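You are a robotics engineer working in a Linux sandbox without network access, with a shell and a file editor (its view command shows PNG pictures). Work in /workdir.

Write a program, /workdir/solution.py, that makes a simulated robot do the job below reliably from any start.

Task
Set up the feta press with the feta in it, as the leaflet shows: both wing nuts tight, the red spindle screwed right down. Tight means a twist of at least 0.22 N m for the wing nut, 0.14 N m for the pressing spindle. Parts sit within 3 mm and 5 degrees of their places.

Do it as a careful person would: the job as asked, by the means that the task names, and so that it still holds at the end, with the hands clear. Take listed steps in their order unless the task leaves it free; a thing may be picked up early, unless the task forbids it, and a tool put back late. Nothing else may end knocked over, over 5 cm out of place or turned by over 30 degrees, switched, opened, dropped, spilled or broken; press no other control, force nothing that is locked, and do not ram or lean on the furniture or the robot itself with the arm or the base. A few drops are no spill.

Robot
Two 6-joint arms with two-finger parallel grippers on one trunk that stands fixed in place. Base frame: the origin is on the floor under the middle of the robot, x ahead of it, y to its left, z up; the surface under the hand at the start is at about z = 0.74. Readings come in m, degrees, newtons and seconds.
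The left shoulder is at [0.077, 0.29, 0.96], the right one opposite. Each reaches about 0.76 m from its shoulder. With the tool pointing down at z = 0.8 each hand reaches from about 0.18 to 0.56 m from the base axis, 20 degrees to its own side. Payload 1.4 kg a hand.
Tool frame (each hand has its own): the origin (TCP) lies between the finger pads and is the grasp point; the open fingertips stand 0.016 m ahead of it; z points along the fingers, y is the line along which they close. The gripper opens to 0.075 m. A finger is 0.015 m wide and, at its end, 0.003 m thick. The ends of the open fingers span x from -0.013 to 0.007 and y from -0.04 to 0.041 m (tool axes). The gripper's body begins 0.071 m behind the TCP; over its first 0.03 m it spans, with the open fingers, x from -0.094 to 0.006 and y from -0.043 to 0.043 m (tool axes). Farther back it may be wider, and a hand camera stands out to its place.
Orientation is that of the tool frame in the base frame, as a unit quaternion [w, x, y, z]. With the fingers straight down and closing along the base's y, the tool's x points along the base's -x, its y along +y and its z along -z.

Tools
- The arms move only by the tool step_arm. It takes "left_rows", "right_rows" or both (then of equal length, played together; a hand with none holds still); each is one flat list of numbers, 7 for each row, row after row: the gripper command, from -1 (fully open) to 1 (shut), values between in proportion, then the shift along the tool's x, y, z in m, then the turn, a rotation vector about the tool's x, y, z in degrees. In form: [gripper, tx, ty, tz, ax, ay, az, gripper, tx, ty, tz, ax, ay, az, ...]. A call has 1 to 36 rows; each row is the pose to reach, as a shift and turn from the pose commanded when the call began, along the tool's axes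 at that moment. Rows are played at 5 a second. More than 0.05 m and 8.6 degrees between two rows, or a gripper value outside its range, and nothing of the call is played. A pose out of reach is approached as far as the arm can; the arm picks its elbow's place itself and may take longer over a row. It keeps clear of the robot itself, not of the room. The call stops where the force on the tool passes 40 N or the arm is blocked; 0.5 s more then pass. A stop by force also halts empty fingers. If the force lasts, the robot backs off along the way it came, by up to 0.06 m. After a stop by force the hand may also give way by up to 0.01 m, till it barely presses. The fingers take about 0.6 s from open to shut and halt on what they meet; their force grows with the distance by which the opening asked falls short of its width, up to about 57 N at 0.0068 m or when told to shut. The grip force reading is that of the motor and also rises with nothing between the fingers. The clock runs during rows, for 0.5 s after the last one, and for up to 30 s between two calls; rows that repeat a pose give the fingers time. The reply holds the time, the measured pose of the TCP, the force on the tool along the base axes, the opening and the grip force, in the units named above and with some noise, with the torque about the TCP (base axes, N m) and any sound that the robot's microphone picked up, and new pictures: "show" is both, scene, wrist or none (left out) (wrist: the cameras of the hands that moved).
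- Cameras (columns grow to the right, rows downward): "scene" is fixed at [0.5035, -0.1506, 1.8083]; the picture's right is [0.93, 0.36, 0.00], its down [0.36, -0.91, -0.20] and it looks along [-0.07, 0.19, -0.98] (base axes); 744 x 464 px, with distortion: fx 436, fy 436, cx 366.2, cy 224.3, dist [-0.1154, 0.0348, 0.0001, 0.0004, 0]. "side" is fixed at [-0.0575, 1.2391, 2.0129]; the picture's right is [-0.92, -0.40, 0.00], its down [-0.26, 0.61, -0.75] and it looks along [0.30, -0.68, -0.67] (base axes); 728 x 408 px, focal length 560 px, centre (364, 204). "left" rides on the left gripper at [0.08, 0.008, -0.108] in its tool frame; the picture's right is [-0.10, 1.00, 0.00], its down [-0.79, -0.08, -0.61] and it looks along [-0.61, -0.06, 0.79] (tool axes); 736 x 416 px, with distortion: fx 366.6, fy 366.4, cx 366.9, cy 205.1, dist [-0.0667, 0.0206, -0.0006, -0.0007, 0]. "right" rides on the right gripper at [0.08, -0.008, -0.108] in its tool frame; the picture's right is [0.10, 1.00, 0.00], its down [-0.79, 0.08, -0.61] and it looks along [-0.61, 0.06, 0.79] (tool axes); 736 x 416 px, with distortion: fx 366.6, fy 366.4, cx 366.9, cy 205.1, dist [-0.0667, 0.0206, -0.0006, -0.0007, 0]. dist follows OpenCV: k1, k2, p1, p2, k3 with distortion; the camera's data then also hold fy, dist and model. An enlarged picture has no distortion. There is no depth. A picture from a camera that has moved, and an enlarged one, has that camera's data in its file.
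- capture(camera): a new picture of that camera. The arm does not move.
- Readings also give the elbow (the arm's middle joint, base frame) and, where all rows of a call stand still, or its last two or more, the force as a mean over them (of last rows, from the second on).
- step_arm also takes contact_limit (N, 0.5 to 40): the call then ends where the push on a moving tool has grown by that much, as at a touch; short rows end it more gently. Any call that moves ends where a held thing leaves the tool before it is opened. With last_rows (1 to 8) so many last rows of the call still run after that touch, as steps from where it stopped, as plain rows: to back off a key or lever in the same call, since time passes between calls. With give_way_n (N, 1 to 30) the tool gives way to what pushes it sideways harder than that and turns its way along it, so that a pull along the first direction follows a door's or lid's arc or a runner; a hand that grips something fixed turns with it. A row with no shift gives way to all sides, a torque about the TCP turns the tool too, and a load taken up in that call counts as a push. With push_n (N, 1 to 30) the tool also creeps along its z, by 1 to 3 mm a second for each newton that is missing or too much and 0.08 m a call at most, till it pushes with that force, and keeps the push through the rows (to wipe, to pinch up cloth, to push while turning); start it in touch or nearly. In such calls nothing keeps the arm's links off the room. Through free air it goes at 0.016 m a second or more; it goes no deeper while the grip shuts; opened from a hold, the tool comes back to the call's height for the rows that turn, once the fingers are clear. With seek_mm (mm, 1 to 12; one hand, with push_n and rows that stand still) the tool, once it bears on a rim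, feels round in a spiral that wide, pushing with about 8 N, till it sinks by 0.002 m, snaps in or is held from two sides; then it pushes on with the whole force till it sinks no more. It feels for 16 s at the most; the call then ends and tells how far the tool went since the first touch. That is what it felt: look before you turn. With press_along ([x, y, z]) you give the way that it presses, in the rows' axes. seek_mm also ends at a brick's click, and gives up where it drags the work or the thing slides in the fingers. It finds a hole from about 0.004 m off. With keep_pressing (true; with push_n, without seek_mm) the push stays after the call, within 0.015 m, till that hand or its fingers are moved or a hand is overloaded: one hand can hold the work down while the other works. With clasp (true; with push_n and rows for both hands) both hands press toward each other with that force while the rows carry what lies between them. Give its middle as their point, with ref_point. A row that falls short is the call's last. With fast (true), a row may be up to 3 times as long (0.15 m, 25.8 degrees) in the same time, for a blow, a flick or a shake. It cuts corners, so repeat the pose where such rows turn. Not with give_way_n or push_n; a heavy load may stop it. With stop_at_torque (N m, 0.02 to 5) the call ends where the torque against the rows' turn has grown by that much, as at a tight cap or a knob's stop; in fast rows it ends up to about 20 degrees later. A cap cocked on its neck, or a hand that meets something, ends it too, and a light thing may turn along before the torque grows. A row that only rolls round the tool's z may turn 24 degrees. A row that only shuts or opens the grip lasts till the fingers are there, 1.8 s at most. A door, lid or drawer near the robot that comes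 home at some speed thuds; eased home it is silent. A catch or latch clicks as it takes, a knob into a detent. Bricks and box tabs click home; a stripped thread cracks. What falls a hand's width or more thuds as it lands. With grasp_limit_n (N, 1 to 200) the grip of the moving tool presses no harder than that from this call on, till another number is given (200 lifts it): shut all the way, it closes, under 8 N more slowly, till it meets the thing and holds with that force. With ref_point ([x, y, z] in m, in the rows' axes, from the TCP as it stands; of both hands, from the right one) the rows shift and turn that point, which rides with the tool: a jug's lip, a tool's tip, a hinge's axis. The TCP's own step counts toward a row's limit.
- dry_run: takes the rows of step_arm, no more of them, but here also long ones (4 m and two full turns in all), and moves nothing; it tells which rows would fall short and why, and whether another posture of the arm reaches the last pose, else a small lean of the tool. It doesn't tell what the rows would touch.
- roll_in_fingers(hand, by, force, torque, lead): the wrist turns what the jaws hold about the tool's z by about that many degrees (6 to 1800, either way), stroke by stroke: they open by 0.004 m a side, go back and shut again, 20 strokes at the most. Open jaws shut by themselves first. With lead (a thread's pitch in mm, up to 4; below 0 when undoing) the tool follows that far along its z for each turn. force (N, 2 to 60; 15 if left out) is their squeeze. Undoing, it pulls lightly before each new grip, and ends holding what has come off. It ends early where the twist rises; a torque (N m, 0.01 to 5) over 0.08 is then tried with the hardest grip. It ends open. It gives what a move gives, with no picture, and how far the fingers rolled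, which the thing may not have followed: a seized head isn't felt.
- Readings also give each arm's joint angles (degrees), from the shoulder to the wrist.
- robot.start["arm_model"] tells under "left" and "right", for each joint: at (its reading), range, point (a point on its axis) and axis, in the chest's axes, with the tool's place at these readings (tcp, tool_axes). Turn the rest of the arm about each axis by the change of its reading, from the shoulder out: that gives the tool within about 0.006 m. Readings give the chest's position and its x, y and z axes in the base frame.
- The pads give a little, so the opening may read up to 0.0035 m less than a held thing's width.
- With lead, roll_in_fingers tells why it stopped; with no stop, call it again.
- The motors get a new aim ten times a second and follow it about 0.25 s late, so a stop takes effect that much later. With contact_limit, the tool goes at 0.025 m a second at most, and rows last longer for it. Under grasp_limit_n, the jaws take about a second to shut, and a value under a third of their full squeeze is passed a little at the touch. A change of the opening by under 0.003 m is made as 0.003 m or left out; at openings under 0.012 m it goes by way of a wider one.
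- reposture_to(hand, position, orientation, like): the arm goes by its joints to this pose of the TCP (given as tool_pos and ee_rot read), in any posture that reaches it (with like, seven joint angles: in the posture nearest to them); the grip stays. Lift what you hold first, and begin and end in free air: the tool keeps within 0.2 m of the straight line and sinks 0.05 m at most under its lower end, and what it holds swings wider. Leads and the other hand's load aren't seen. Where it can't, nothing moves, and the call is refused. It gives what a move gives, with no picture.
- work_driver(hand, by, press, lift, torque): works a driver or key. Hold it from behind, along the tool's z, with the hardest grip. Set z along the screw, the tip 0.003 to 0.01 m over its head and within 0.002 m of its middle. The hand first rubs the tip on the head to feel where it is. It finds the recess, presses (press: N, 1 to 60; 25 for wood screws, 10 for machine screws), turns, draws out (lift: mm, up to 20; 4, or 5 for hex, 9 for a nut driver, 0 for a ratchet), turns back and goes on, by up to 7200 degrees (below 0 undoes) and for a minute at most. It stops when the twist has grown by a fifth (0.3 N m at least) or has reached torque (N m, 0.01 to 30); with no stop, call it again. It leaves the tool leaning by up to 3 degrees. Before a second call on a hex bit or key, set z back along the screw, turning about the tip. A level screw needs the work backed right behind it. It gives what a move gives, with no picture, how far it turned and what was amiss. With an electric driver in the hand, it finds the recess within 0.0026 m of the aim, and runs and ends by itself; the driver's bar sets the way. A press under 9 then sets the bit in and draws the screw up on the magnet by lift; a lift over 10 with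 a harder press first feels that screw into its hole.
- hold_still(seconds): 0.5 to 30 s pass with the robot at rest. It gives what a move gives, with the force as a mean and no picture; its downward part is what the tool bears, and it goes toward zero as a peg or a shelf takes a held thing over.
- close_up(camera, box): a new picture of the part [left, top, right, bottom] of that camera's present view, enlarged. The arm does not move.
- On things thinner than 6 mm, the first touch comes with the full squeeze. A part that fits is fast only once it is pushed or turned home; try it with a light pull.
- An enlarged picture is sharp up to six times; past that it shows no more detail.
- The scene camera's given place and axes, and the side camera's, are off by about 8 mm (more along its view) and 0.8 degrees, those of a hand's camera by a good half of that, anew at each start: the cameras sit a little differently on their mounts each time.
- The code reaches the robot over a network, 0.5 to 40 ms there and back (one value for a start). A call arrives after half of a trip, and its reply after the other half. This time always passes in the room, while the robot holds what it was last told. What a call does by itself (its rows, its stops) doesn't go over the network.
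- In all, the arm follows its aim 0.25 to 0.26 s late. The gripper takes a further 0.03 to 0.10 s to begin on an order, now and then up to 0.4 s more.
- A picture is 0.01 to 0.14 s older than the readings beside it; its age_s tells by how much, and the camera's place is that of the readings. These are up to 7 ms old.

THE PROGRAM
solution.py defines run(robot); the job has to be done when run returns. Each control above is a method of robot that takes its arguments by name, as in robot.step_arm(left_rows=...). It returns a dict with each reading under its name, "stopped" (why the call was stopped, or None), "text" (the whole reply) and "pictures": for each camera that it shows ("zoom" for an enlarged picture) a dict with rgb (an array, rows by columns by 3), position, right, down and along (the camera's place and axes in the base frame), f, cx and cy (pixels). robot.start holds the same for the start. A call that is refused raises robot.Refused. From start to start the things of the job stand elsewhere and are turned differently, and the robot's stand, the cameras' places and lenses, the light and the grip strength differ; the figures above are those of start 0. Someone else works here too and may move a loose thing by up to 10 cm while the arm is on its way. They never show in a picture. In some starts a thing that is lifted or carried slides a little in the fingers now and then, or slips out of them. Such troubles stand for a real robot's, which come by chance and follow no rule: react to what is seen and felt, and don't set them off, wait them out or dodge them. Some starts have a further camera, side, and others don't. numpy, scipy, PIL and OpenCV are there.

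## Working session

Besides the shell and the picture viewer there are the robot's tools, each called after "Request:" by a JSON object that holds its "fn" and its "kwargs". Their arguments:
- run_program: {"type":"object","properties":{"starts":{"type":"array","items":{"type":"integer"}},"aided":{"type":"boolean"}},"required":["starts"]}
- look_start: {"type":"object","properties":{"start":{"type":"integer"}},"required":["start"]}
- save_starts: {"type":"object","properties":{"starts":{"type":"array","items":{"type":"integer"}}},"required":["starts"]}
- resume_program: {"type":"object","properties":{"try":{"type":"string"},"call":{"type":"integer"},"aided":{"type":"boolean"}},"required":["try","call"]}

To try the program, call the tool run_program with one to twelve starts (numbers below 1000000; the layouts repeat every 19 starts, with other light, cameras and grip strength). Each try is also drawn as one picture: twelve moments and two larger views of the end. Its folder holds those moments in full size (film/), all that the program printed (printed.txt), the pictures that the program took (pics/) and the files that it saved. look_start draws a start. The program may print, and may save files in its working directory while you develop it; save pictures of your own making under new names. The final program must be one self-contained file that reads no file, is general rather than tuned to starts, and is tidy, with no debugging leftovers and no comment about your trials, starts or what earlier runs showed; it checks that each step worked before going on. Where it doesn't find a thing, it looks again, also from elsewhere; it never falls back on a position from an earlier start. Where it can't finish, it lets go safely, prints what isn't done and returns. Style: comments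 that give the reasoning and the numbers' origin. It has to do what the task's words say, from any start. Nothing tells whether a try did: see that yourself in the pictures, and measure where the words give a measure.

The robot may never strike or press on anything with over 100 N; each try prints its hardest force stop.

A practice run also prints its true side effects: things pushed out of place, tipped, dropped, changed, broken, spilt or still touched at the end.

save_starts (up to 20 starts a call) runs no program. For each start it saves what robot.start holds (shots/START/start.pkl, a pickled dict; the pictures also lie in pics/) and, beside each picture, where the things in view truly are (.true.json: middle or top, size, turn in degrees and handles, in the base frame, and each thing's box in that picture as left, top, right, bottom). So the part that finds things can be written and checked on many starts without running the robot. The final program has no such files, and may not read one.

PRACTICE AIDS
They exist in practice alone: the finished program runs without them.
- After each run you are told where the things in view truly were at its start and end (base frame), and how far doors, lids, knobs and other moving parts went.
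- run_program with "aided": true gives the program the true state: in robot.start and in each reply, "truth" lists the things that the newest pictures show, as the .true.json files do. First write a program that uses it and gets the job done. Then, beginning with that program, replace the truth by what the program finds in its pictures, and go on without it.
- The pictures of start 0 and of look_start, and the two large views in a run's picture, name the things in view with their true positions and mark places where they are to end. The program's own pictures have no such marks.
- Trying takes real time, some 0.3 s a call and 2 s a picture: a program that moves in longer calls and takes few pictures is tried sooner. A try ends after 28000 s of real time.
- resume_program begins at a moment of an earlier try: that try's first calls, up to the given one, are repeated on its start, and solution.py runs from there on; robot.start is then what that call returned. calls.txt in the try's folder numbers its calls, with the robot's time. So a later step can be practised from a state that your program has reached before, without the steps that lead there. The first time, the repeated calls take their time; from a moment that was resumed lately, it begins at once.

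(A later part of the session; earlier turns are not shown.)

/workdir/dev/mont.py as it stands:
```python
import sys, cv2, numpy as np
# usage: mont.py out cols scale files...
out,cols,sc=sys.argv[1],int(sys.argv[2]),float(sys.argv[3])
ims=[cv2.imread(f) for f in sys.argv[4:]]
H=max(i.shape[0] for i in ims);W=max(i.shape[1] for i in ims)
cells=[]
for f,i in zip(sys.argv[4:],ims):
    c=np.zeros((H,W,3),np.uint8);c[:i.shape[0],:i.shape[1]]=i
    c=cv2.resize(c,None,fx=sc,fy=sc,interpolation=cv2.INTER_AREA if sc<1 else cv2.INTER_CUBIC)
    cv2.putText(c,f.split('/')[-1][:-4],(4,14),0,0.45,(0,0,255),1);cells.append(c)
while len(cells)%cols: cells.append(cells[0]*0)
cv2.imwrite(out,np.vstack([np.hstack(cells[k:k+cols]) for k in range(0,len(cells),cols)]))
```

View /workdir/start0/pics/000_scene.png

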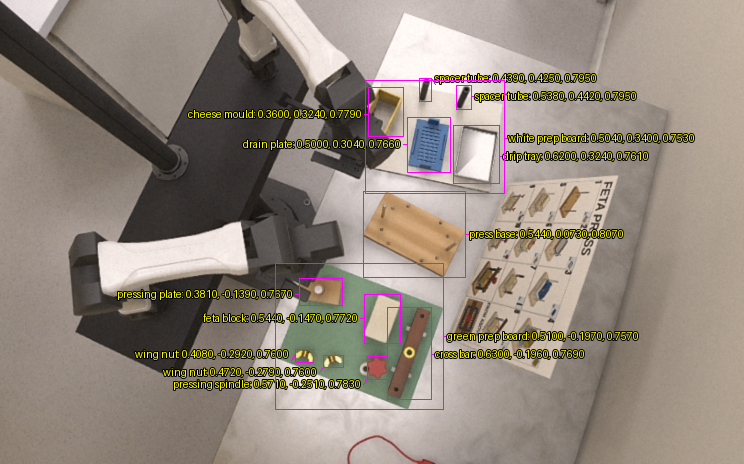

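```bash
cd /workdir && cat dev/mod0.py dev/ba0.py dev/x0.py dev/err0.py dev/err3.py solution.py
```

```text
from lib0 import *
D0=dict(
 base=dict(hx=110,hy=62.5,h=18,r=2,rod=88,rr=4,top=134,px=75.5,py=30,qx=45.5,qy=53,pr=4,ph=4,pt=8,ptr=1.5),
 tray=dict(hx=70,hy=47.5,h=18,r=5,w=2,fl=2),
 drain=dict(hx=65.5,hy=43,h=5,sx=1.5,sy=24,rx=35,ry0=34.5,ry1=39.5,rz0=8,rz1=13,ryt=37,tx0=57,tx1=64,txt=60,ty=14,tz0=12,tz1=28),
 mould=dict(hx=55.5,hy=33,h=55,w=3),
 feta=dict(hx=50,hy=27.5,h=40,r=3),
 plate=dict(hx=51,hy=28.5,h=8,br=12,bh=30,dr=9),
 bar=dict(hx=105,hy=16,h=14,hole=88,hr=5,br=12,bi=6.5),
 tube=dict(r=9,h=86,ri=5),
 nut=dict(r=8.5,h=12,ri=5,t=1.7,x0=8,z0=3,x1=21,z1=13,x2=21,z2=20,x3=15,z3=23,x4=7,z4=12),
 spindle=dict(sr=5.5,sl=42,cr=10,cz=49,h=63,lr=6,ld=18,core=18.5),
 holder=dict(r=12,h=20,ri=6),
 green=dict(hx=125,hy=165,h=12), white=dict(x0=-125,x1=125,hy=165,h=12),
)
def build(kind,d):
    class A: pass
    a=A(); a.__dict__.update(d)
    if kind=='base':
        P=[(soft_block(a.hx,a.hy,0,a.h,a.r),'wood')]+[(cylinder(a.rr,a.h,a.top,(s*a.rod,0)),'steel') for s in(1,-1)]
        for sx in(1,-1):
            for sy in(1,-1):
                for at in((sx*a.px,sy*a.py),(sx*a.qx,sy*a.qy)):
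                    P.append((np.vstack([cylinder(a.pr,a.h,a.h+a.ph,at,n=16),ring(a.ptr,a.h+a.pt,at,16)]),'steel'))
        return Shape(P,step=2)
    if kind=='tray':
        o,i=rect(a.hx,a.hy,0,a.r),rect(a.hx-a.w,a.hy-a.w,0,a.r-a.w)
        P=[(np.vstack([o,o+[0,0,a.fl]]),'steel')]
        for k in range(len(o)):
            q=np.array([o[k-1],o[k],i[k-1],i[k]]); P.append((np.vstack([q,q+[0,0,a.h]]),'steel'))
        return Shape(P)
    if kind=='drain':
        P=[(block((-a.hx,a.hx),(-a.hy,a.hy),(0,a.h)),'blue')]
        rail=np.array([[x,y,z] for x in(-a.rx,a.rx) for y,z in[(a.ry0,a.h),(a.ry0,a.rz0),(a.ryt,a.rz1),(a.ry1,a.rz1),(a.ry1,a.h)]])
        tab=np.array([[x,y,z] for y in(-a.ty,a.ty) for x,z in[(a.tx0,a.h),(a.tx0,a.tz0),(a.txt,a.tz1),(a.tx1,a.tz1),(a.tx1,a.h)]])
        P+=[(p,'blue') for p in both_ways(rail)+both_ways(tab)]
        return Shape(P,[rect(a.sx,a.sy,a.h,at=(x,0)) for x in range(-45,50,10)])
    if kind=='mould':
        return Shape([(p,'yellow') for p in both_ways(block((-a.hx,a.hx),(a.hy-a.w,a.hy),(0,a.h)))+both_ways(block((a.hx-a.w,a.hx),(-a.hy,a.hy),(0,a.h)))])
    if kind=='feta': return Shape([(soft_block(a.hx,a.hy,0,a.h,a.r),'cream')])
    if kind=='plate': return Shape([(block((-a.hx,a.hx),(-a.hy,a.hy),(0,a.h)),'wood'),(cylinder(a.br,a.h,a.bh),'wood')],[ring(a.dr,a.bh)],2)
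    if kind=='bar': return Shape([(block((-a.hx,a.hx),(-a.hy,a.hy),(0,a.h)),'brown')],[ring(a.hr,a.h,(a.hole,0)),ring(a.hr,a.h,(-a.hole,0)),ring(a.br,a.h),ring(a.bi,a.h)],2)
    if kind in('tube','holder'): return Shape([(cylinder(a.r,0,a.h,n=32),'black')],[ring(a.ri,a.h)],2)
    if kind=='nut':
        w=np.array([[x,y,z] for y in(-a.t,a.t) for x,z in[(a.x0,a.z0),(a.x1,a.z1),(a.x2,a.z2),(a.x3,a.z3),(a.x4,a.z4)]])
        return Shape([(cylinder(a.r,0,a.h,n=32),'brass')]+[(p,'brass') for p in both_ways(w)],[ring(a.ri,a.h)],1)
    if kind=='spindle':
        P=[(cylinder(a.sr,0,a.sl),'steel'),(cylinder(a.cr,a.sl,a.cz),'red'),(cylinder(a.core,a.cz,a.h),'red')]
        P+=[(cylinder(a.lr,a.cz,a.h,p[:2],n=16),'red') for p in ring(a.ld,0,n=6)]
        return Shape(P,step=1.5)
    if kind=='green': return Shape([(block((-a.hx,a.hx),(-a.hy,a.hy),(0,a.h)),'green')],step=6)
    if kind=='white': return Shape([(block((a.x0,a.x1),(-a.hy,a.hy),(0,a.h)),'white')],step=6)
# offline bundle adjustment of part dimensions + true camera poses
import pickle, sys, time, copy
from mod0 import *
from scipy.spatial import cKDTree
KIND={'press base':'base','drip tray':'tray','drain plate':'drain','cheese mould':'mould','feta block':'feta','pressing plate':'plate','cross bar':'bar','spacer tube':'tube','wing nut':'nut','pressing spindle':'spindle','green prep board':'green','white prep board':'white'}
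class Picture:
    def __init__(s,d):
        s.rgb=d['rgb']; s.told=pose(d['position'],Rotation.from_matrix(np.c_[d['right'],d['down'],d['along']]).as_matrix())
        s.f=np.array([d['f'],d.get('fy',d['f'])]); s.c=np.array([d['cx'],d['cy']])-0.5; s.dist=d.get('dist',np.zeros(5))
        s.size=np.array(s.rgb.shape[1::-1])
    def smooth(s,sig): return cv2.GaussianBlur(s.rgb.astype('f4'),(0,0),sig)
    def project(s,P):
        x=P[...,:2]/np.maximum(P[...,2:],1e-3); r2=np.minimum((x**2).sum(-1,keepdims=True),2.5); k1,k2,p1,p2,k3=s.dist
        a,b=x[...,:1],x[...,1:]
        x=x*(1+k1*r2+k2*r2*r2)+np.concatenate([2*p1*a*b+p2*(r2+2*a*a),p1*(r2+2*b*b)+2*p2*a*b],-1)
        return x*s.f+s.c
def finger(sgn,w):
    pts=np.array([[x,sgn*(w/2+y),z] for z,x0,t in[(17,-8,4),(-16,-38,11),(-42,-70,23),(-60,-103,29),(-75,-103,29)] for x in(x0,8) for y in(-1,t)],float)
    return pts
GR=Shape([(finger(1,75),'black'),(finger(-1,75),'black'),(block((-103,9),(-66,66),(-90,-56)),'black')],step=20)
def samples(pic,C,shape,T,others):
    eye=apply(inv(T),C[:3,3]); v=unit(eye-shape.at); f1=(v*shape.n1).sum(1); f2=(v*shape.n2).sum(1)
    use=((f1>0)!=(f2>0))|(shape.sharp&(f1>0.05)&(f2>0.05))
    i=np.flatnonzero(use); M=inv(C)@T; P=apply(M,shape.at[i]); u=pic.project(P)
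    ok=(P[:,2]>0.03)&(u>4).all(1)&(u<pic.size-5).all(1); i=i[ok]
    if len(i)==0: return i
    i=i[~shape.hides(eye,shape.at[i],-0.15*MM)]
    for s2,T2,m in others:
        if len(i)==0: break
        A=inv(T2); i=i[~s2.hides(apply(A,C[:3,3]),apply(A@T,shape.at[i]),m)]
    return i
def geom(pic,C,shape,T,i):
    W=apply(T,shape.at[i]); P=apply(inv(C),W); u=pic.project(P)
    J=np.stack([(pic.project(P+1e-5*C[k,:3])-u)/1e-5 for k in range(3)],-1)  # du/dW
    t=unit(np.einsum('nij,nj->ni',J,shape.along[i]@T[:3,:3].T)); n=np.c_[-t[:,1],t[:,0]]
    return W,u,n,np.einsum('ni,nij->nj',n,J)
def peaks(img,u,n,R,K=4):
    d=np.arange(-R-2,R+3,dtype='f4'); t=np.c_[n[:,1],-n[:,0]]; prof=0
    for s in(-1.5,0,1.5):
        q=(u+s*t)[:,None,:]+d[None,:,None]*n[:,None,:]
        prof=prof+cv2.remap(img,q.astype('f4'),None,cv2.INTER_LINEAR,borderMode=cv2.BORDER_REPLICATE)/3
    g=np.linalg.norm(prof[:,2:]-prof[:,:-2],axis=2)/2
    a,b,c=g[:,:-2],g[:,1:-1],g[:,2:]; pk=(b>a)&(b>=c)
    off=d[2:-2]+0.5*(a-c)/np.minimum(a-2*b+c,-1e-6)
    st=np.where(pk,b,0); k=np.argsort(-st,1)[:,:K]
    return np.take_along_axis(off,k,1),np.take_along_axis(st,k,1)
def weigh(off,st,sig):
    s=st**2/(st**2+16); w=s*np.exp(-0.5*np.minimum((off/sig)**2,50)); w=w/(w.sum(1,keepdims=True)+0.15)
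    W=w.sum(1); return (w*off).sum(1)/(W+1e-9),W
def world(tr):
    B=[]
    for o in tr:
        k=KIND.get(o['name'])
        if not k: continue
        R=rot(Z,o['yaw']); c=np.array(o['centre']); p=np.array([c[0],c[1],o['foot_top_z'][0]])
        if o['tilt']==90:
            B.append([k,None,o]); continue
        B.append([k,pose(p,R),o])
    return B
def draw(pic,C,B,S,extra=()):
    im=pic.rgb[:,:,::-1].copy(); im=cv2.resize(im,None,fx=2,fy=2,interpolation=cv2.INTER_CUBIC)
    for b in B:
        i=samples(pic,C,S[b[0]],b[1],[(S[c[0]],c[1],-0.15*MM) for c in B if c is not b]+list(extra))
        for u in pic.project(apply(inv(C)@b[1],S[b[0]].at[i])): cv2.circle(im,(int((u[0]*2+0.5)*16),int((u[1]*2+0.5)*16)),20,(255,0,255),-1,cv2.LINE_AA,4)
    return im
def shift_search(pic,C,B,S,extra,deg=6):
    U=[];N=[]
    for b in B:
        if b[0] in('green','white'): continue
        i=samples(pic,C,S[b[0]],b[1],extra)
        if len(i): _,u,n,_=geom(pic,C,S[b[0]],b[1],i); U.append(apply(inv(C)@b[1],S[b[0]].at[i]));N.append(n)
    U=np.vstack(U);N=np.vstack(N); k=np.random.default_rng(0).permutation(len(U))[:500];U=U[k];N=N[k]
    best=np.zeros(3)
    for sig,rng,st in[(2.5,deg,0.6),(1.2,0.6,0.2)]:
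        im=pic.smooth(sig); gx=cv2.Sobel(im,-1,1,0)/8*sig; gy=cv2.Sobel(im,-1,0,1)/8*sig
        G=np.stack([np.minimum(np.linalg.norm(gx*np.cos(a)+gy*np.sin(a),axis=2),15)-0.7*np.minimum(np.linalg.norm(-gx*np.sin(a)+gy*np.cos(a),axis=2),15) for a in np.arange(12)*np.pi/12]).astype('f4')
        b=np.round(np.arctan2(N[:,1],N[:,0])/np.pi*12).astype(int)%12
        g=np.arange(-rng,rng+1e-6,st); cand=np.array(list(itertools.product(g,g,g[::2] if len(g)>10 else g)))+best
        sc=[]
        for ch in np.array_split(cand,len(cand)//500+1):
            Rm=Rotation.from_rotvec(ch*DEG).as_matrix(); u=np.round(pic.project(np.einsum('nj,cji->cni',U,Rm))).astype(int)
            ok=(u>=0).all(-1)&(u<pic.size).all(-1); u=np.clip(u,0,pic.size-1)
            sc.append((G[b[None],u[...,1],u[...,0]]*ok).sum(1))
        best=cand[np.argmax(np.concatenate(sc))]
    return C@pose(R=Rotation.from_rotvec(best*DEG).as_matrix())
def fit_cam(pics,C,B,S,extra,sched=((14,6),(10,4),(8,2.5),(5,1.5),(4,1),(4,0.8)),prior=(0.02,0.2)):
    C0=C
    ims=[p.smooth(0.8) for p in pics]
    for R,sig in sched:
        rows=[]
        for pic,im in zip(pics,ims):
            for b in B:
                i=samples(pic,C,S[b[0]],b[1],[(S[c[0]],c[1],-0.15*MM) for c in B if c is not b]+extra)
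                if len(i)==0: continue
                W,u,n,g=geom(pic,C,S[b[0]],b[1],i); off,st=peaks(im,u,n,R)
                rows.append((-np.c_[g,np.cross(W-C[:3,3],g)],off,st*(0.3 if b[0] in('green','white') else 1)))
        J,off,st=[np.concatenate(x) for x in zip(*rows)]; d=np.zeros(6); L=np.diag([prior[0]**-2]*3+[prior[1]**-2]*3)
        for it in range(4):
            r,w=weigh(off-(J@d)[:,None],st,sig); w=w/sig**2*0.2
            d=d+np.linalg.solve(J.T@(J*w[:,None])+L,J.T@(w*r)+L@(gap(C,C0)-d))
        C=nudge(C,d)
    return C,float(np.mean(weigh(off-(J@d)[:,None],st,1)[1]))
if __name__=='__main__':
    t=time.time();S={k:build(k,d) for k,d in D0.items()}; print('build',time.time()-t,{k:len(s.at) for k,s in S.items()})
    for run in('0','4'):
        tr,log=pickle.load(open(f'../runs/004_start{run}/log.pkl','rb'))
        B=[b for b in world(tr) if b[1] is not None]
        cams={}
        for j,l in enumerate(log):
            if not l.get('full'): continue
            t=time.time(); pic=Picture(l['pic']); C=pic.told; M=inv(l['tool'])@C
            C=shift_search(pic,C,B,S,[(GR,l['tool'],6*MM)])
            C,q=fit_cam([pic],C,B,S,[(GR,C@inv(M),6*MM)]); cams[j]=C
            g=gap(pic.told,C); print(run,j,l['cam'],np.round(g[:3]*1000,1),np.round(g[3:]/DEG,2),round(q,2),round(time.time()-t,1))
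            if j in(24,34,58,84): cv2.imwrite(f'../pics/o{run}_{j}.png',draw(pic,C,B,S))
        pickle.dump(cams,open(f'cams{run}.pkl','wb'))
import os, sys, time, pickle
import numpy as np
from scipy.spatial.transform import Rotation as Ro
def pose(r,h):
    T=np.eye(4); q=r[h+'_ee_rot']; T[:3,:3]=Ro.from_quat([q[1],q[2],q[3],q[0]]).as_matrix(); T[:3,3]=r[h+'_tool_pos']; return T
def mk(p,R):
    T=np.eye(4);T[:3,:3]=R;T[:3,3]=p;return T
DOWN=np.diag([-1.,1,-1])
def rot(ax,d): return Ro.from_euler(ax,d,degrees=True).as_matrix()
def ik(h,T):
    x,z,p=T[:3,0],T[:3,2],T[:3,3]
    W=p-0.1665*z-0.0443*x-np.array([0.06,0.3 if h=='left' else -0.3,0.96])
    az=np.arctan2(W[1],W[0]); r=np.array([np.cos(az),np.sin(az),0]); l=np.array([-r[1],r[0],0])
    b=np.arcsin(z@l); ph=np.arctan2(z@r,z[2])%(2*np.pi)
    xr=np.cos(ph)*r-np.sin(ph)*np.array([0,0,1]); roll=np.arctan2(np.cross(xr,x)@z,xr@x)
    u=np.hypot(W[0],W[1])-0.02-0.0738*np.sin(ph); v=W[2]-0.0738*np.cos(ph); d=np.hypot(u,v)
    if d>0.51: return None
    a=np.arccos((0.264**2+d*d-0.2522**2)/(2*0.264*d)); e=np.arccos((d*d-0.264**2-0.2522**2)/(2*0.264*0.2522))
    q2=np.arctan2(u,v)-a; q3=e+np.radians(13.76); q=np.degrees([az,q2,q3,ph-q2-q3,b,roll])
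    if abs(q[3])>86 or abs(q[4])>86 or abs(q[5])>115 or q[2]>172 or q[1]<-86: return None
    return q
class Rig:
    def __init__(s,robot):
        s.robot=robot; s.cmd={h:pose(robot.start,h) for h in('left','right')}; s.grip={'left':-1,'right':-1}; s.log=[]
    def go(s,h,T,g=None,quiet=True,step=0.04,**kw):
        if g is not None: s.grip[h]=g
        D=np.linalg.inv(s.cmd[h])@T; rv=Ro.from_matrix(D[:3,:3]).as_rotvec(degrees=True)
        n=int(max(2,np.ceil(np.linalg.norm(D[:3,3])/step),np.ceil(np.linalg.norm(rv)/8)))
        rows=[]
        for i in list(range(1,n+1))+[n,n]: rows+=[s.grip[h],*(D[:3,3]*i/n),*(rv*i/n)]
        r=s.robot.step_arm(**{h+'_rows':[float(x) for x in rows]},**kw); s.cmd[h]=T
        M=pose(r,h); s.last=r
        if not quiet or r['stopped']: print(h,'at',np.round(M[:3,3]*1000,1),'err',np.round((M[:3,3]-T[:3,3])*1000,1),np.round(Ro.from_matrix(M[:3,:3]@T[:3,:3].T).as_rotvec(degrees=True),1),r['stopped'],r.get(h+'_mean force',r[h+'_wrist_force']),r[h+'_torque'],r[h+'_gripper_width'],r[h+'_gripper_force'])
        return r
def pix(p,P):
    c=np.array(P)-p['position']; x=(c@p['right'])/(c@p['along']); y=(c@p['down'])/(c@p['along'])
    k=1+p['dist'][0]*(x*x+y*y)+p['dist'][1]*(x*x+y*y)**2 if 'dist' in p else 1
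    return p['cx']+p['f']*x*k,p['cy']+p['f']*y*k
def box(p,P,w):
    u,v=pix(p,P); H,W=p['rgb'].shape[:2]; h=w*H/W
    u=np.clip(u,w/2,W-w/2); v=np.clip(v,h/2,H-h/2)
    return [int(u-w/2),int(v-h/2),int(u+w/2),int(v+h/2)]
from ba1 import *
import x0
from scipy.optimize import least_squares
D,W,CAM=pickle.load(open('ba1.pkl','rb'))
def fk(h,q):
    az,q2,q3,q4,b,ro=np.radians(q); r=np.array([np.cos(az),np.sin(az),0]); l=np.array([-r[1],r[0],0])
    dr=lambda a:np.sin(a)*r+np.cos(a)*Z; ph=q2+q3+q4
    W=np.array([0.06,0.3 if h=='left' else -0.3,0.96])+0.02*r+0.264*dr(q2)+0.2522*dr(q2+q3-np.radians(13.76))+0.0738*dr(ph)
    z=np.cos(b)*dr(ph)+np.sin(b)*l; xr=dr(ph+np.pi/2); x=np.cos(ro)*xr+np.sin(ro)*np.cross(z,xr)
    return pose(W+0.1665*z+0.0443*x,np.c_[x,np.cross(z,x),z])
for run in '04':
  tr,log=pickle.load(open(f'../runs/004_start{run}/log.pkl','rb'))

  for h in HANDS:
    rows=[(j,l) for j,l in enumerate(log) if l.get('full') and l['cam']==h and (run,j) in CAM]
    Ms=[inv(l['tool'])@Picture(l['pic']).told for j,l in rows]; M=pose(np.mean([m[:3,3] for m in Ms],0),Rotation.from_matrix([m[:3,:3] for m in Ms]).mean().as_matrix())
    tool=[Picture(l['pic']).told@inv(M) for j,l in rows]; Q=[x0.ik(h,t) for t in tool]
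    keep=[i for i,q in enumerate(Q) if q is not None]
    def res(p,pr=True):
        out=[]
        for i in keep:
            g=gap(fk(h,Q[i]+p[:6])@M@nudge(np.eye(4),np.r_[p[6:9]*MM,p[9:12]*DEG]),CAM[run,rows[i][0]]); out+=list(g[:3]/MM)+list(g[3:]/DEG*4)
        return np.r_[out,p[:6]/3,p[6:9]/4,p[9:12]/0.4] if pr else np.array(out).reshape(-1,6)/[1,1,1,4,4,4]
    p=least_squares(res,np.zeros(12),loss='soft_l1').x
    print(run,h,'dq',np.round(p[:6],2),'mount',np.round(p[6:],2)); r=res(p,False); print('  rms',np.round(np.sqrt(np.median(r**2,0))*1.48,2))
    if h=='right':
        for i,rr in zip(keep,r): print('   ',np.round(Q[i]).astype(int),np.round(rr,2))
exec(open('err0.py').read().split("for run in '04'")[0])
np.set_printoptions(suppress=True,linewidth=200)
def torques(h,q):
    # gravity torque per joint for a rough mass model
    def U(q):
        az,q2,q3,q4,b,ro=np.radians(q); T=fk(h,q); e=0.264*np.cos(q2); w=e+0.2522*np.cos(q2+q3-np.radians(13.76)); w5=w+0.0738*np.cos(q2+q3+q4)
        g=T[2,3]-0.96-0.09*T[2,2]-0.04*T[2,0]
        return 9.8*(1.2*e/2+1.0*(e+w)/2+0.45*(w+w5)/2+0.4*w5+0.7*g)
    return np.array([-(U(q+1e-3*e)-U(q))/1e-3/DEG for e in np.eye(6)])
for name in('joint','joint+world','joint+world+sag','joint+world+sag+play','sep'):
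  print(name)
  for run,h in [('0','right'),('0','left'),('4','right'),('4','left')]:
    tr,log=pickle.load(open(f'../runs/004_start{run}/log.pkl','rb'))
    rows=[(j,l) for j,l in enumerate(log) if l.get('full') and l['cam']==h and (run,j) in CAM]
    Ms=[inv(l['tool'])@Picture(l['pic']).told for j,l in rows]; M=pose(np.mean([m[:3,3] for m in Ms],0),Rotation.from_matrix([m[:3,:3] for m in Ms]).mean().as_matrix())
    A=[];b=[];Q=[]
    for j,l in rows:
        t=Picture(l['pic']).told@inv(M); q=x0.ik(h,t)
        if q is None: continue
        g=gap(Picture(l['pic']).told,CAM[run,j]); R=t[:3,:3]
        J=np.array([gap(fk(h,q)@M,fk(h,q+1e-3*e)@M)/1e-3 for e in np.eye(6)]).T
        J[:3]/=MM; J[3:]/=DEG; tq=torques(h,q)
        F=[J,np.r_[R,0*R],np.r_[0*R,R]]; sd=[3]*6+[4]*3+[.4]*3
        if 'world' in name or name=='sep': F+=[np.r_[np.eye(3),0*R]]; sd+=[10]*3
        if 'sag' in name or name=='sep': F+=[(J*tq)[:,1:5]]; sd+=[0.2,0.2,.5,.5]
        if 'play' in name: F+=[(J*np.tanh(tq/0.05))[:,4:]]; sd+=[.3,.3]
        if name=='sep':
            Jp=J.copy();Jp[3:]=0; F+=[Jp]; sd+=[2]*6
        A.append(np.hstack(F));b.append(np.r_[g[:3]/MM,g[3:]/DEG]);Q.append(q)
    A=np.array(A);b=np.array(b); sd=np.array(sd,float); w=np.ones(len(A))
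    for it in range(5):
        W_=(w[:,None]*[1,1,1,4,4,4]).ravel()/0.6; F=A.reshape(-1,A.shape[2])*W_[:,None]
        p=np.linalg.solve(F.T@F+np.diag(sd**-2.),F.T@(b.ravel()*W_)); r=b-A@p; w=1/np.sqrt(1+((r*[1,1,1,4,4,4])**2).mean(1))
    print(' ',run,h[0],'rms',np.round(np.sqrt(np.median(r**2,0))*1.48,2),np.round(p[:6],1),np.round(p[6:12],1),np.round(p[12:],2))
import sys; sys.path.insert(0,'/workdir/dev')
from x0 import *
def run(robot):
    R=Rig(robot); out=dict(start=robot.start,zoom=[],hand=[])
    for h,s in(('left',1),('right',-1)):
        T=mk([0.10,s*0.55,1.0],rot('z',s*80)@DOWN)
        R.go(h,T)
    r=robot.capture(camera='scene'); p=out['scene']=r['pictures']['scene']; out['truth']=r['truth']
    uv=np.array([pix(p,[x,y,0.76]) for x in np.linspace(0.2,0.74,10) for y in np.linspace(-0.47,0.68,20)])
    lo=np.maximum(uv.min(0),0).astype(int); hi=np.minimum(uv.max(0),[744,464]).astype(int)
    w,hh=248,154
    for u in np.linspace(lo[0],max(hi[0]-w,lo[0]),int(np.ceil((hi[0]-lo[0])/(w-20)))):
        for v in np.linspace(lo[1],max(hi[1]-hh,lo[1]),int(np.ceil((hi[1]-lo[1])/(hh-14)))):
            if ((uv>[u,v])&(uv<[u+w,v+hh])).all(1).any():
                z=robot.close_up(camera='scene',box=[int(u),int(v),int(u)+w,int(v)+hh]); out['zoom'].append(z['pictures']['zoom'])
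    for h,s in(('left',1),('right',-1)):
        for g,p,yaw in[(-1,[0.30,0.3*s,0.98],-20*s),(0,[0.33,0.2*s,0.95],30*s),(1,[0.33,0.1*s,0.95],-50*s)]:
            r=R.go(h,mk(p,rot('z',yaw)@DOWN),g,show='wrist'); z=robot.close_up(camera=h,box=[200,90,540,282])
            out['hand'].append(dict(h=h,pic=r['pictures'][h],zoom=z['pictures']['zoom'],tool=pose(r,h),w=r[h+'_gripper_width']))
        R.go(h,mk([0.10,s*0.55,1.0],rot('z',s*80)@DOWN))
    pickle.dump(out,open('survey.pkl','wb'))
```

```bash
cd /workdir && cat dev/ba1.py; python3 -c "
import pickle
d=pickle.load(open('dev/ba1.pkl','rb'))
print(type(d))
D=d['D'] if isinstance(d,dict) else d[0]
print({k:round(float(v),1) for k,v in D.items()})
s=pickle.load(open('shots/0/start.pkl','rb'))
print(s.keys())
print({k:v for k,v in s['pictures']['scene'].items() if k!='rgb'})
print(s['arm_model'])
"; cat shots/0/pics/*scene.true.json | head -c 3000
```

```text
from ba0 import *
import os
D=copy.deepcopy(D0); D['base'].update(h=21); D['drain'].update(h=6); D['nut'].update(h=13,x0=8,z0=3,x1=21,z1=12,x2=21,z2=20,x3=15,z3=23,x4=7.5,z4=13,x5=11.5)
D['drain'].update(rz0=9,rz1=14)
import mod0
_b=mod0.build
def build(kind,d):
    if kind=='nut':
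        w=np.array([[x,y,z] for y in(-d['t'],d['t']) for x,z in[(7,d['z0']),(d['x5'],d['z0']),(d['x1'],d['z1']),(d['x1'],d['z2']),(d['x3'],d['z3']),(7,d['z4'])]])
        return Shape([(cylinder(d['r'],0,d['h'],n=32),'brass')]+[(p,'brass') for p in both_ways(w)],[ring(d['ri'],d['h'])],1)
    return _b(kind,d)
FIX={'base':['hx','hy','top'],'tray':['fl'],'bar':['hx'],'nut':['x0','x2','x4'],'green':['h'],'white':['h'],'drain':[],'tube':['h'],'spindle':['h']}
def world(tr):
    B=[]
    for o in tr:
        k=KIND.get(o['name'])
        if not k: continue
        R=rot(Z,o['yaw']); c=np.array(o['centre']); p=np.array([c[0],c[1],o['foot_top_z'][0]])
        if k in('green','white'):
            pass
        if o['tilt']==90: R=R@rot(X,90); p=c-R[:,2]*o['size'][2]/2; p[2]=0.752+o['size'][1]/2
        B.append([k,pose(p,R),o])
        if k=='green': B.append(['holder',pose(apply(pose(p,R),np.array([0.055,0.06,0.012])),R),o])
    return B
def dimjac(kind):
    s=S[kind]; out={}
    key=lambda s:np.c_[s.at/MM,3*(s.n1+s.n2),3*np.abs(s.along)]
    for name in D[kind]:
        if name in FIX.get(kind,[]): continue
        d=dict(D[kind]); d[name]+=0.05; s2=build(kind,d)
        dist,j=cKDTree(key(s2)).query(key(s)); v=s2.at[j]-s.at; v-=s.along*(v*s.along).sum(1,keepdims=True); v/=0.05
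        v[np.linalg.norm(v,axis=1)>2.5*MM]=0; out[name]=v
    return out
if __name__=='__main__':
  if os.path.exists('ba1.pkl') and len(sys.argv)>1:
    D,W,CAM=pickle.load(open('ba1.pkl','rb'))
  else: W={};CAM={}
  S={k:build(k,d) for k,d in D.items()}
  V=[]
  for run in('0','4'):
    tr,log=pickle.load(open(f'../runs/004_start{run}/log.pkl','rb'))
    if run not in W: W[run]=world(tr)
    B=W[run]
    for j,l in enumerate(log):
        if l['cam']=='side': continue
        pic=Picture(l['pic'])
        if l['cam']=='scene':
            if j==0: V.append(dict(run=run,key=(run,'scene'),pics=[],M=None))
            V[-1]['pics'].append(pic); V[-1]['told']=pic.told
        elif l.get('full'): V.append(dict(run=run,key=(run,j),pics=[pic],M=inv(l['tool'])@pic.told,told=pic.told,hand=l['cam']))
        else: V[-1]['pics'].append(pic)
  ex=lambda v,C:[] if v['M'] is None else [(GR,C@inv(v['M']),8*MM)]
  for v in V:
    if v['key'] in CAM: continue
    B=W[v['run']]
    try:
        if v['M'] is None:
            C=shift_search(v['pics'][6],v['told'],B,S,[],2.4); C,q=fit_cam(v['pics'],C,B,S,[])
        else:
            C=shift_search(v['pics'][0],v['told'],B,S,ex(v,v['told'])); C,q=fit_cam(v['pics'][:1],C,B,S,ex(v,C))
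    except ValueError: continue
    g=gap(v['told'],C)
    if np.linalg.norm(g[3:])<7*DEG and q>0.6: CAM[v['key']]=C
  V=[v for v in V if v['key'] in CAM]; print(len(V),'views')
  for it,(R,sig) in enumerate([(12,4),(10,3),(8,2),(6,1.5),(5,1),(4,0.8),(4,0.7),(4,0.7)][(1 if len(sys.argv)>1 else 0):]):
    DJ={k:dimjac(k) for k in D}; idx={};n=0
    for k in D:
        for name in DJ[k]: idx[k,name]=n;n+=1
    nd=n
    for run in W:
        for j,b in enumerate(W[run]): idx[run,'b',j]=n;n+=6
    for v in V: idx[v['key']]=n;n+=6
    H=np.zeros((n,n));g_=np.zeros(n); stat={}
    for v in V:
        C=CAM[v['key']];B=W[v['run']]
        for pic in v['pics']:
            im=pic.smooth(0.8)
            for j,b in enumerate(B):
                i=samples(pic,C,S[b[0]],b[1],[(S[c[0]],c[1],-0.15*MM) for c in B if c is not b]+ex(v,C))
                if len(i)==0: continue
                P,u,nn,g=geom(pic,C,S[b[0]],b[1],i); off,st=peaks(im,u,nn,R); r,w=weigh(off,st,sig)
                stat.setdefault(b[0],[]).append(w)
                w=w/sig**2*0.2
                gl=g@b[1][:3,:3]
                J=np.c_[-g,-np.cross(P-C[:3,3],g),g,np.cross(P-b[1][:3,3],g),np.array([(gl*dj[i]).sum(1) for dj in DJ[b[0]].values()]).T]
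                ix=np.r_[idx[v['key']]+np.arange(6),idx[v['run'],'b',j]+np.arange(6),[idx[b[0],nm] for nm in DJ[b[0]]]].astype(int)
                H[np.ix_(ix,ix)]+=J.T@(J*w[:,None]); g_[ix]+=J.T@(w*r)
        k=idx[v['key']]+np.arange(6); H[k,k]+=[0.01**-2]*3+[0.05**-2]*3
    H[np.arange(nd),np.arange(nd)]+=1.0
    for run in W:
        T0=world([b[2] for b in W[run] if b[0]!='holder'])
        for j,b in enumerate(W[run]):
            k=idx[run,'b',j]+np.arange(6); o=b[2]
            sd=np.array([0.6e-3,0.6e-3,0.02e-3,2e-4,2e-4,0.5*DEG])
            if o['tilt']==90: sd=np.array([2e-3,2e-3,0.5e-3,.05,.05,.05])
            if b[0] in('holder','white'): sd[:2]=0.02
            if b[0]=='spindle': sd[5]=1
            if b[0] in('drain','bar'): sd[2]=0.3e-3
            H[k,k]+=sd**-2; g_[k]+=gap(b[1],T0[j][1])/sd**2
    d=np.linalg.solve(H,g_)*1.2
    for k in D:
        for name in DJ[k]: D[k][name]+=d[idx[k,name]]
    for run in W:
        for j,b in enumerate(W[run]): b[1]=nudge(b[1],d[idx[run,'b',j]:][:6])
    for v in V: CAM[v['key']]=nudge(CAM[v['key']],d[idx[v['key']]:][:6])
    S={k:build(k,dd) for k,dd in D.items()}
    print(it,{k:round(float(np.concatenate(w).mean()),2) for k,w in stat.items()},flush=True)
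  for k in D: print(k,{a:round(float(b),1) for a,b in D[k].items()})
  for run in W:
    for b,b0 in zip(W[run],world([b[2] for b in W[run] if b[0]!='holder'])):
        g=gap(b0[1],b[1]); print(run,b[0],np.round(g[:3]*1000,1),np.round(g[3:]/DEG,1))
  pickle.dump((D,W,CAM),open('ba1.pkl','wb'))
  for v in V:
    if v['key'][0]=='4' and v['key'][1] in(26,32,40,60,84,98) : cv2.imwrite(f'../pics/o{v["key"][1]}.png',draw(v['pics'][-1],CAM[v['key']],W['4'],S))
<class 'tuple'>
{"time_s": 0.0, "things": [{"name": "press base", "centre": [0.544, 0.073, 0.807], "size": [0.22, 0.125, 0.134], "yaw": 174.0, "tilt": 0, "foot_top_z": [0.74, 0.874], "box": [363, 191, 465, 277]}, {"name": "drip tray", "centre": [0.62, 0.324, 0.761], "size": [0.14, 0.095, 0.018], "yaw": -80.0, "tilt": 0, "foot_top_z": [0.752, 0.77], "box": [453, 125, 499, 183]}, {"name": "drain plate", "centre": [0.5, 0.304, 0.766], "size": [0.131, 0.086, 0.028], "yaw": -80.0, "tilt": 0, "foot_top_z": [0.752, 0.78], "box": [407, 117, 450, 172]}, {"name": "cheese mould", "centre": [0.36, 0.324, 0.779], "size": [0.111, 0.066, 0.055], "yaw": 87.0, "tilt": 0, "foot_top_z": [0.752, 0.807], "box": [368, 87, 403, 136]}, {"name": "feta block", "centre": [0.544, -0.147, 0.772], "size": [0.1, 0.055, 0.04], "yaw": -89.0, "tilt": 0, "foot_top_z": [0.752, 0.792], "box": [364, 294, 400, 343]}, {"name": "pressing plate", "centre": [0.381, -0.139, 0.767], "size": [0.102, 0.057, 0.03], "yaw": 13.0, "tilt": 0, "foot_top_z": [0.752, 0.782], "box": [299, 278, 342, 305]}, {"name": "cross bar", "centre": [0.63, -0.196, 0.769], "size": [0.21, 0.032, 0.014], "yaw": -89.0, "tilt": 0, "foot_top_z": [0.762, 0.776], "box": [387, 307, 431, 399]}, {"name": "spacer tube", "centre": [0.439, 0.425, 0.795], "size": [0.018, 0.018, 0.086], "yaw": -80.0, "tilt":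 0, "foot_top_z": [0.752, 0.838], "box": [419, 78, 431, 101]}, {"name": "spacer tube", "centre": [0.538, 0.442, 0.795], "size": [0.018, 0.018, 0.086], "yaw": -80.0, "tilt": 0, "foot_top_z": [0.752, 0.838], "box": [456, 85, 471, 109]}, {"name": "wing nut", "centre": [0.472, -0.279, 0.76], "size": [0.042, 0.017, 0.023], "yaw": 38.0, "tilt": 90, "foot_top_z": [0.752, 0.769], "box": [323, 355, 343, 367]}, {"name": "wing nut", "centre": [0.408, -0.292, 0.76], "size": [0.042, 0.017, 0.023], "yaw": 7.0, "tilt": 90, "foot_top_z": [0.752, 0.769], "box": [295, 349, 313, 362]}, {"name": "pressing spindle", "centre": [0.571, -0.251, 0.783], "size": [0.048, 0.043, 0.063], "yaw": -123.0, "tilt": 0, "foot_top_z": [0.752, 0.815], "box": [367, 356, 387, 379]}, {"name": "green prep board", "centre": [0.51, -0.197, 0.757], "size": [0.25, 0.33, 0.034], "yaw": -89.0, "tilt": 0, "foot_top_z": [0.74, 0.774], "box": [275, 263, 443, 409]}, {"name": "white prep board", "centre": [0.504, 0.34, 0.753], "size": [0.25, 0.33, 0.026], "yaw": -80.0, "tilt": 0, "foot_top_z": [0.74, 0.766], "box": [365, 80, 504, 193]}]}Traceback (most recent call last):
  File "<string>", line 6, in <module>
    print({k:round(float(v),1) for k,v in D.items()})
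                   ~~~~~^^^
TypeError: float() argument must be a string or a real number, not 'dict'
```

```bash
cd /workdir && python3 -c "
import pickle, numpy as np, cv2
D=pickle.load(open('dev/ba1.pkl','rb'))[0]
for k,d in D.items(): print(k,{a:round(float(v),1) for a,v in d.items()})
s=pickle.load(open('shots/0/start.pkl','rb'))
print(list(s.keys()))
print({k:v for k,v in s['pictures']['scene'].items() if k!='rgb'})
print(s['arm_model']['left'])
ims=[]
for k in (0,2,5,7,12,14,17,18):
    d=pickle.load(open(f'runs/007_start{k}/survey.pkl','rb'))
    print(k,len(d['zoom']),d['zoom'][0]['rgb'].shape,d['zoom'][0]['f'],d['scene']['f'])
    cv2.imwrite(f'pics/sv{k}.png',d['scene']['rgb'][:,:,::-1])
print({k:v for k,v in d['zoom'][0].items() if k!='rgb'})
"; python3 dev/mont.py pics/m.png 2 1 pics/sv{0,2,5,7,12,14,17,18}.png
```

```text
base {'hx': 110.0, 'hy': 62.5, 'h': 25.2, 'r': 4.2, 'rod': 88.2, 'rr': 3.9, 'top': 134.0, 'px': 75.0, 'py': 30.0, 'qx': 45.0, 'qy': 52.5, 'pr': 3.8, 'ph': 2.1, 'pt': 5.6, 'ptr': 1.4}
tray {'hx': 69.2, 'hy': 46.7, 'h': 17.6, 'r': 3.0, 'w': 1.8, 'fl': 2.0}
drain {'hx': 64.9, 'hy': 42.6, 'h': 5.5, 'sx': 1.4, 'sy': 23.9, 'rx': 34.9, 'ry0': 33.9, 'ry1': 39.8, 'rz0': 8.3, 'rz1': 12.5, 'ryt': 37.0, 'tx0': 56.7, 'tx1': 64.4, 'txt': 59.6, 'ty': 13.8, 'tz0': 19.4, 'tz1': 27.3}
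mould {'hx': 55.6, 'hy': 33.0, 'h': 55.1, 'w': 3.6}
feta {'hx': 50.2, 'hy': 27.4, 'h': 40.8, 'r': 4.7}
plate {'hx': 50.7, 'hy': 28.2, 'h': 7.5, 'br': 12.9, 'bh': 29.3, 'dr': 9.1}
bar {'hx': 105.0, 'hy': 16.0, 'h': 13.4, 'hole': 88.1, 'hr': 4.6, 'br': 12.1, 'bi': 6.5}
tube {'r': 8.9, 'h': 86.0, 'ri': 4.8}
nut {'r': 8.5, 'h': 13.0, 'ri': 5.1, 't': 1.8, 'x0': 8.0, 'z0': 3.0, 'x1': 20.7, 'z1': 12.2, 'x2': 21.0, 'z2': 20.8, 'x3': 15.0, 'z3': 22.6, 'x4': 7.5, 'z4': 12.8, 'x5': 11.7}
spindle {'sr': 5.4, 'sl': 40.6, 'cr': 10.0, 'cz': 49.4, 'h': 63.0, 'lr': 6.0, 'ld': 17.5, 'core': 18.3}
holder {'r': 11.1, 'h': 21.4, 'ri': 5.8}
green {'hx': 124.6, 'hy': 164.7, 'h': 12.0}
white {'x0': -124.5, 'x1': 124.6, 'hy': 164.4, 'h': 12.0}
['stopped', 'text', 'time_s', 'left_tool_pos', 'left_ee_rot', 'left_wrist_force', 'left_torque', 'left_gripper_width', 'left_gripper_force', 'left_joint angles', 'left_elbow', 'right_tool_pos', 'right_ee_rot', 'right_wrist_force', 'right_torque', 'right_gripper_width', 'right_gripper_force', 'right_joint angles', 'right_elbow', 'chest position', 'chest axes', 'pictures', 'arm_model']
{'position': array([ 0.5035, -0.1506,  1.8083]), 'right': array([0.932 , 0.3625, 0.    ]), 'down': array([ 0.3553, -0.9134, -0.1986]), 'along': array([-0.072 ,  0.1851, -0.9801]), 'f': 436.0, 'cx': 366.2, 'cy': 224.3, 'fy': 436.0, 'dist': array([-1.154e-01,  3.480e-02,  1.000e-04,  4.000e-04,  0.000e+00]), 'model': 'radial', 'age_s': 0.131}
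{'at': [29.56, 13.25, 0.0, 92.82, 73.66, 89.7, 29.28], 'range': [[-148.0, 173.0], [-88.0, 118.0], [0.0, 0.0], [2.0, 175.0], [-88.0, 88.0], [2.0, 178.0], [-118.0, 118.0]], 'point': [[0.06, 0.3, -0.0409], [0.0774, 0.2901, 0.0], [0.0774, 0.2901, 0.0], [0.13, 0.2603, 0.257], [0.3492, 0.1359, 0.2468], [0.3839, 0.1163, 0.173], [0.3496, 0.1355, 0.1375]], 'axis': [[0.0, 0.0, -1.0], [0.4934, 0.8698, 0.0], [0.0, 0.0, 0.0], [0.4934, 0.8698, 0.0], [0.4934, 0.8698, 0.0], [0.8698, -0.4933, 0.0048], [-0.0015, 0.0069, 1.0]], 'slides': [False, False, False, False, False, False, False], 'tcp': [0.3058, 0.1348, 0.0065], 'tool_axes': [[-1.0, 0.0049, -0.0016], [0.0049, 1.0, -0.0069], [0.0015, -0.0069, -1.0]]}
0 8 (462, 744, 3) 1223.4 436.0
2 9 (462, 744, 3) 1190.1 417.9
5 8 (462, 744, 3) 1582.4 548.3
7 6 (462, 744, 3) 1086.3 390.1
12 12 (462, 744, 3) 1675.1 581.0
14 8 (462, 744, 3) 1261.1 447.6
17 6 (462, 744, 3) 1395.5 478.6
18 6 (462, 744, 3) 1517.8 529.9
{'position': array([ 0.3448, -0.227 ,  2.16  ]), 'right': array([ 0.9968, -0.0798,  0.    ]), 'down': array([-0.0787, -0.9825, -0.1688]), 'along': array([ 0.0135,  0.1682, -0.9857]), 'f': 1517.8, 'cx': 223.8, 'cy': 663.6, 'age_s': 0.027}
```

View /workdir/pics/m.png

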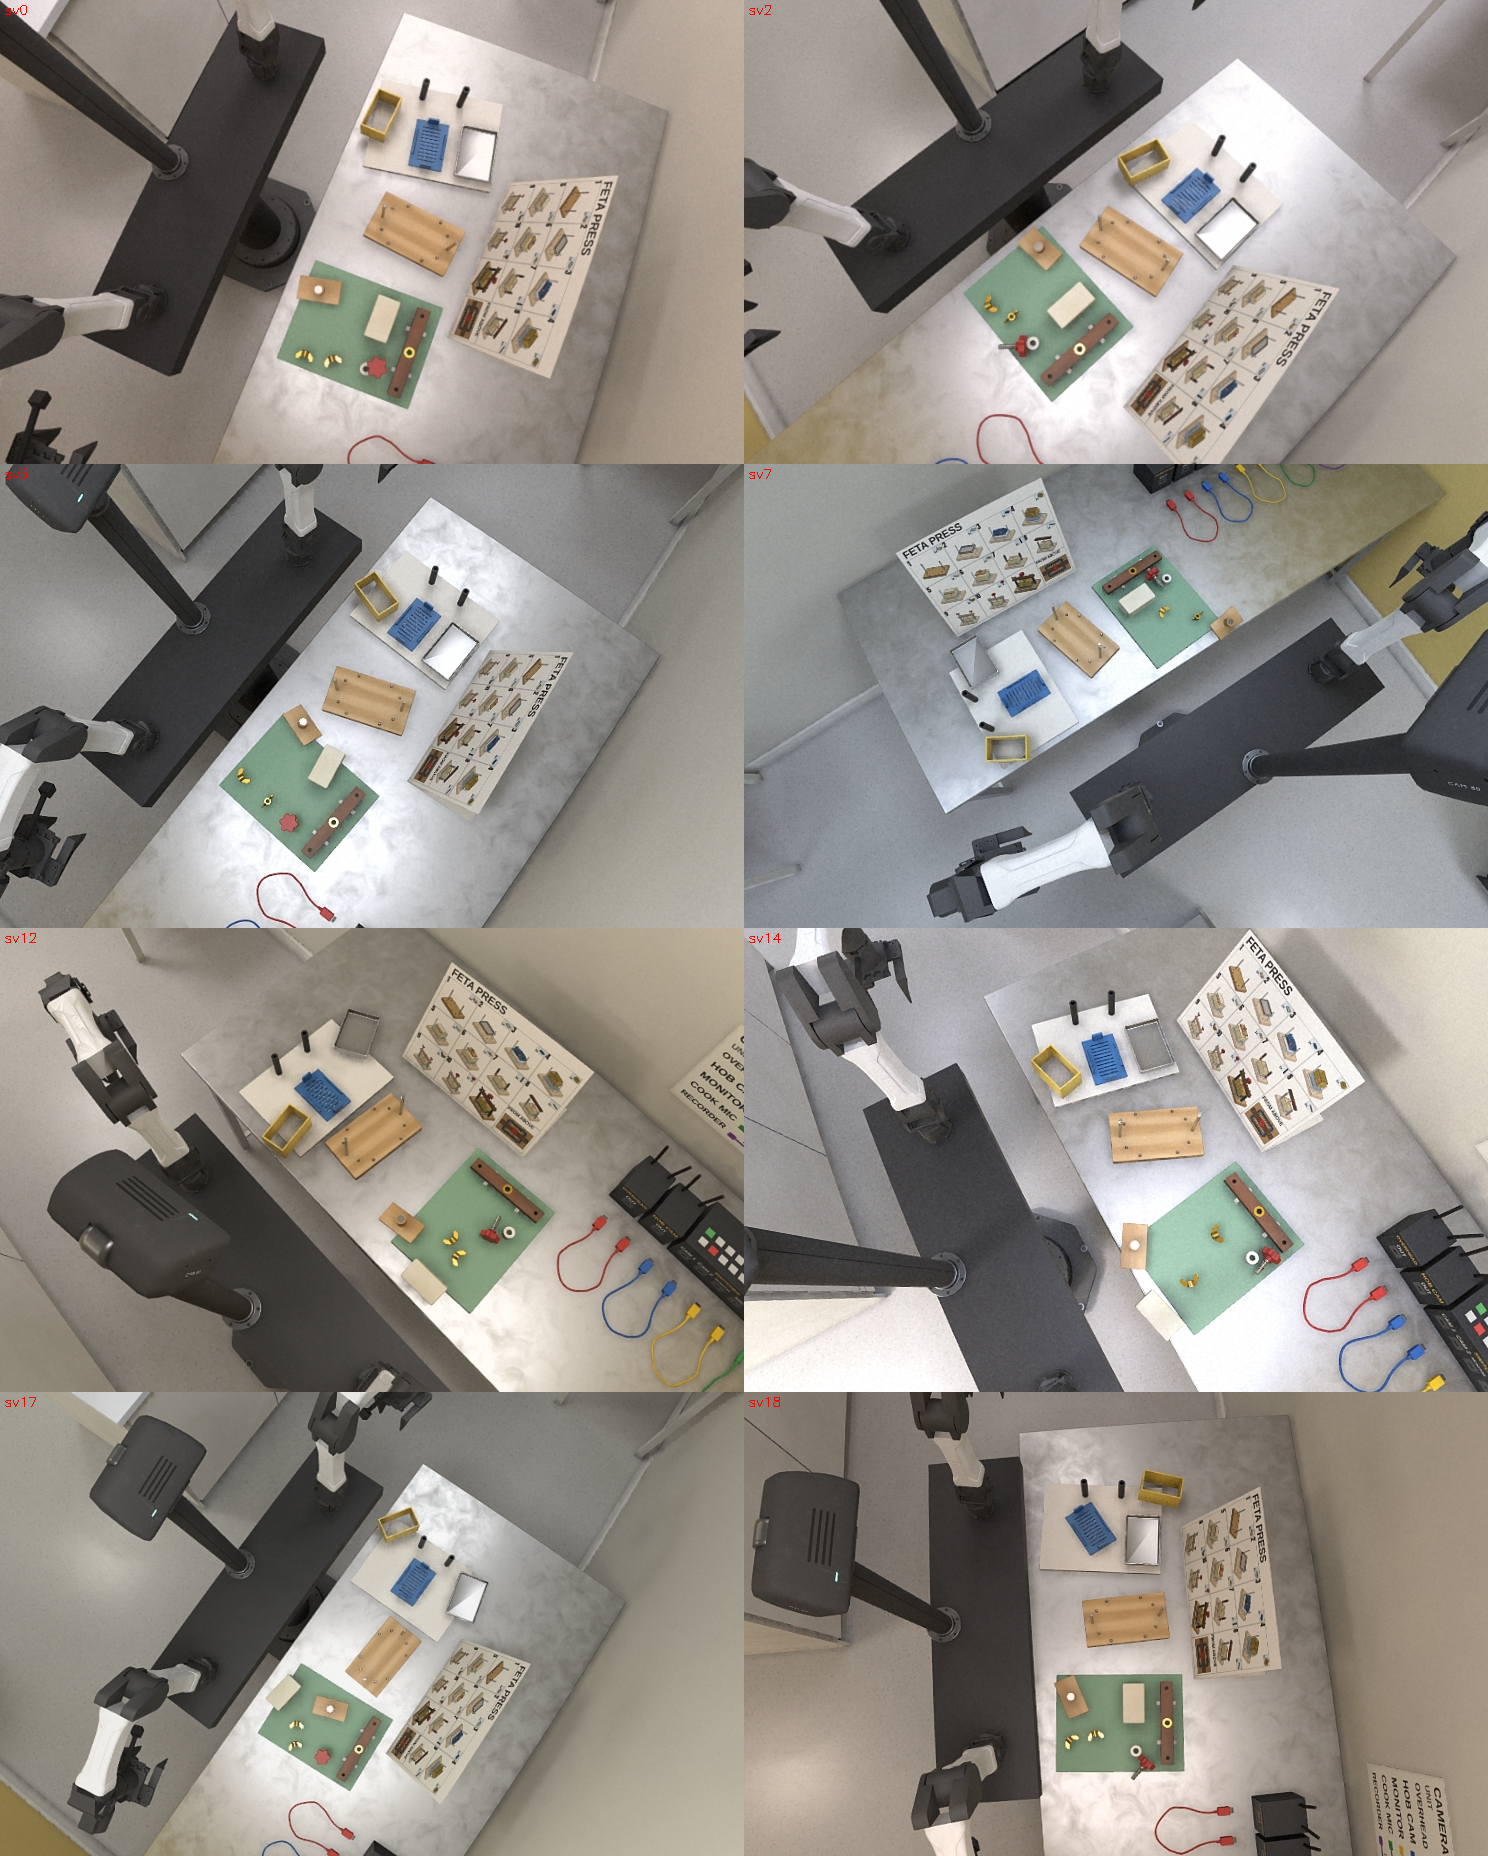

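```bash
cd /workdir && python3 -c "
import pickle, numpy as np, cv2
d=pickle.load(open(f'runs/007_start2/survey.pkl','rb'))
for i,h in enumerate(d['hand']):
    cv2.imwrite(f'pics/h{i}.png',h['pic']['rgb'][:,:,::-1]); cv2.imwrite(f'pics/z{i}.png',h['zoom']['rgb'][:,:,::-1]); print(h['h'],h['w'],h['zoom']['rgb'].shape)
s=d['start']; print(s['left_joint angles'],s['left_ee_rot'],s['left_tool_pos'],s['left_gripper_width'])
"; python3 dev/mont.py pics/m.png 2 1 pics/h0.png pics/z0.png pics/h1.png pics/z1.png pics/h2.png pics/z2.png
```

```text
left 0.075 (416, 736, 3)
left 0.0381 (416, 736, 3)
left 0.0 (416, 736, 3)
right 0.075 (416, 736, 3)
right 0.0381 (416, 736, 3)
right 0.0 (416, 736, 3)
[19.0, 17.4, 0.0, 87.4, 75.0, 89.8, 18.7] [0.0, 0.003, 1.0, -0.003] [0.3484, 0.1849, 0.9665] 0.075
```

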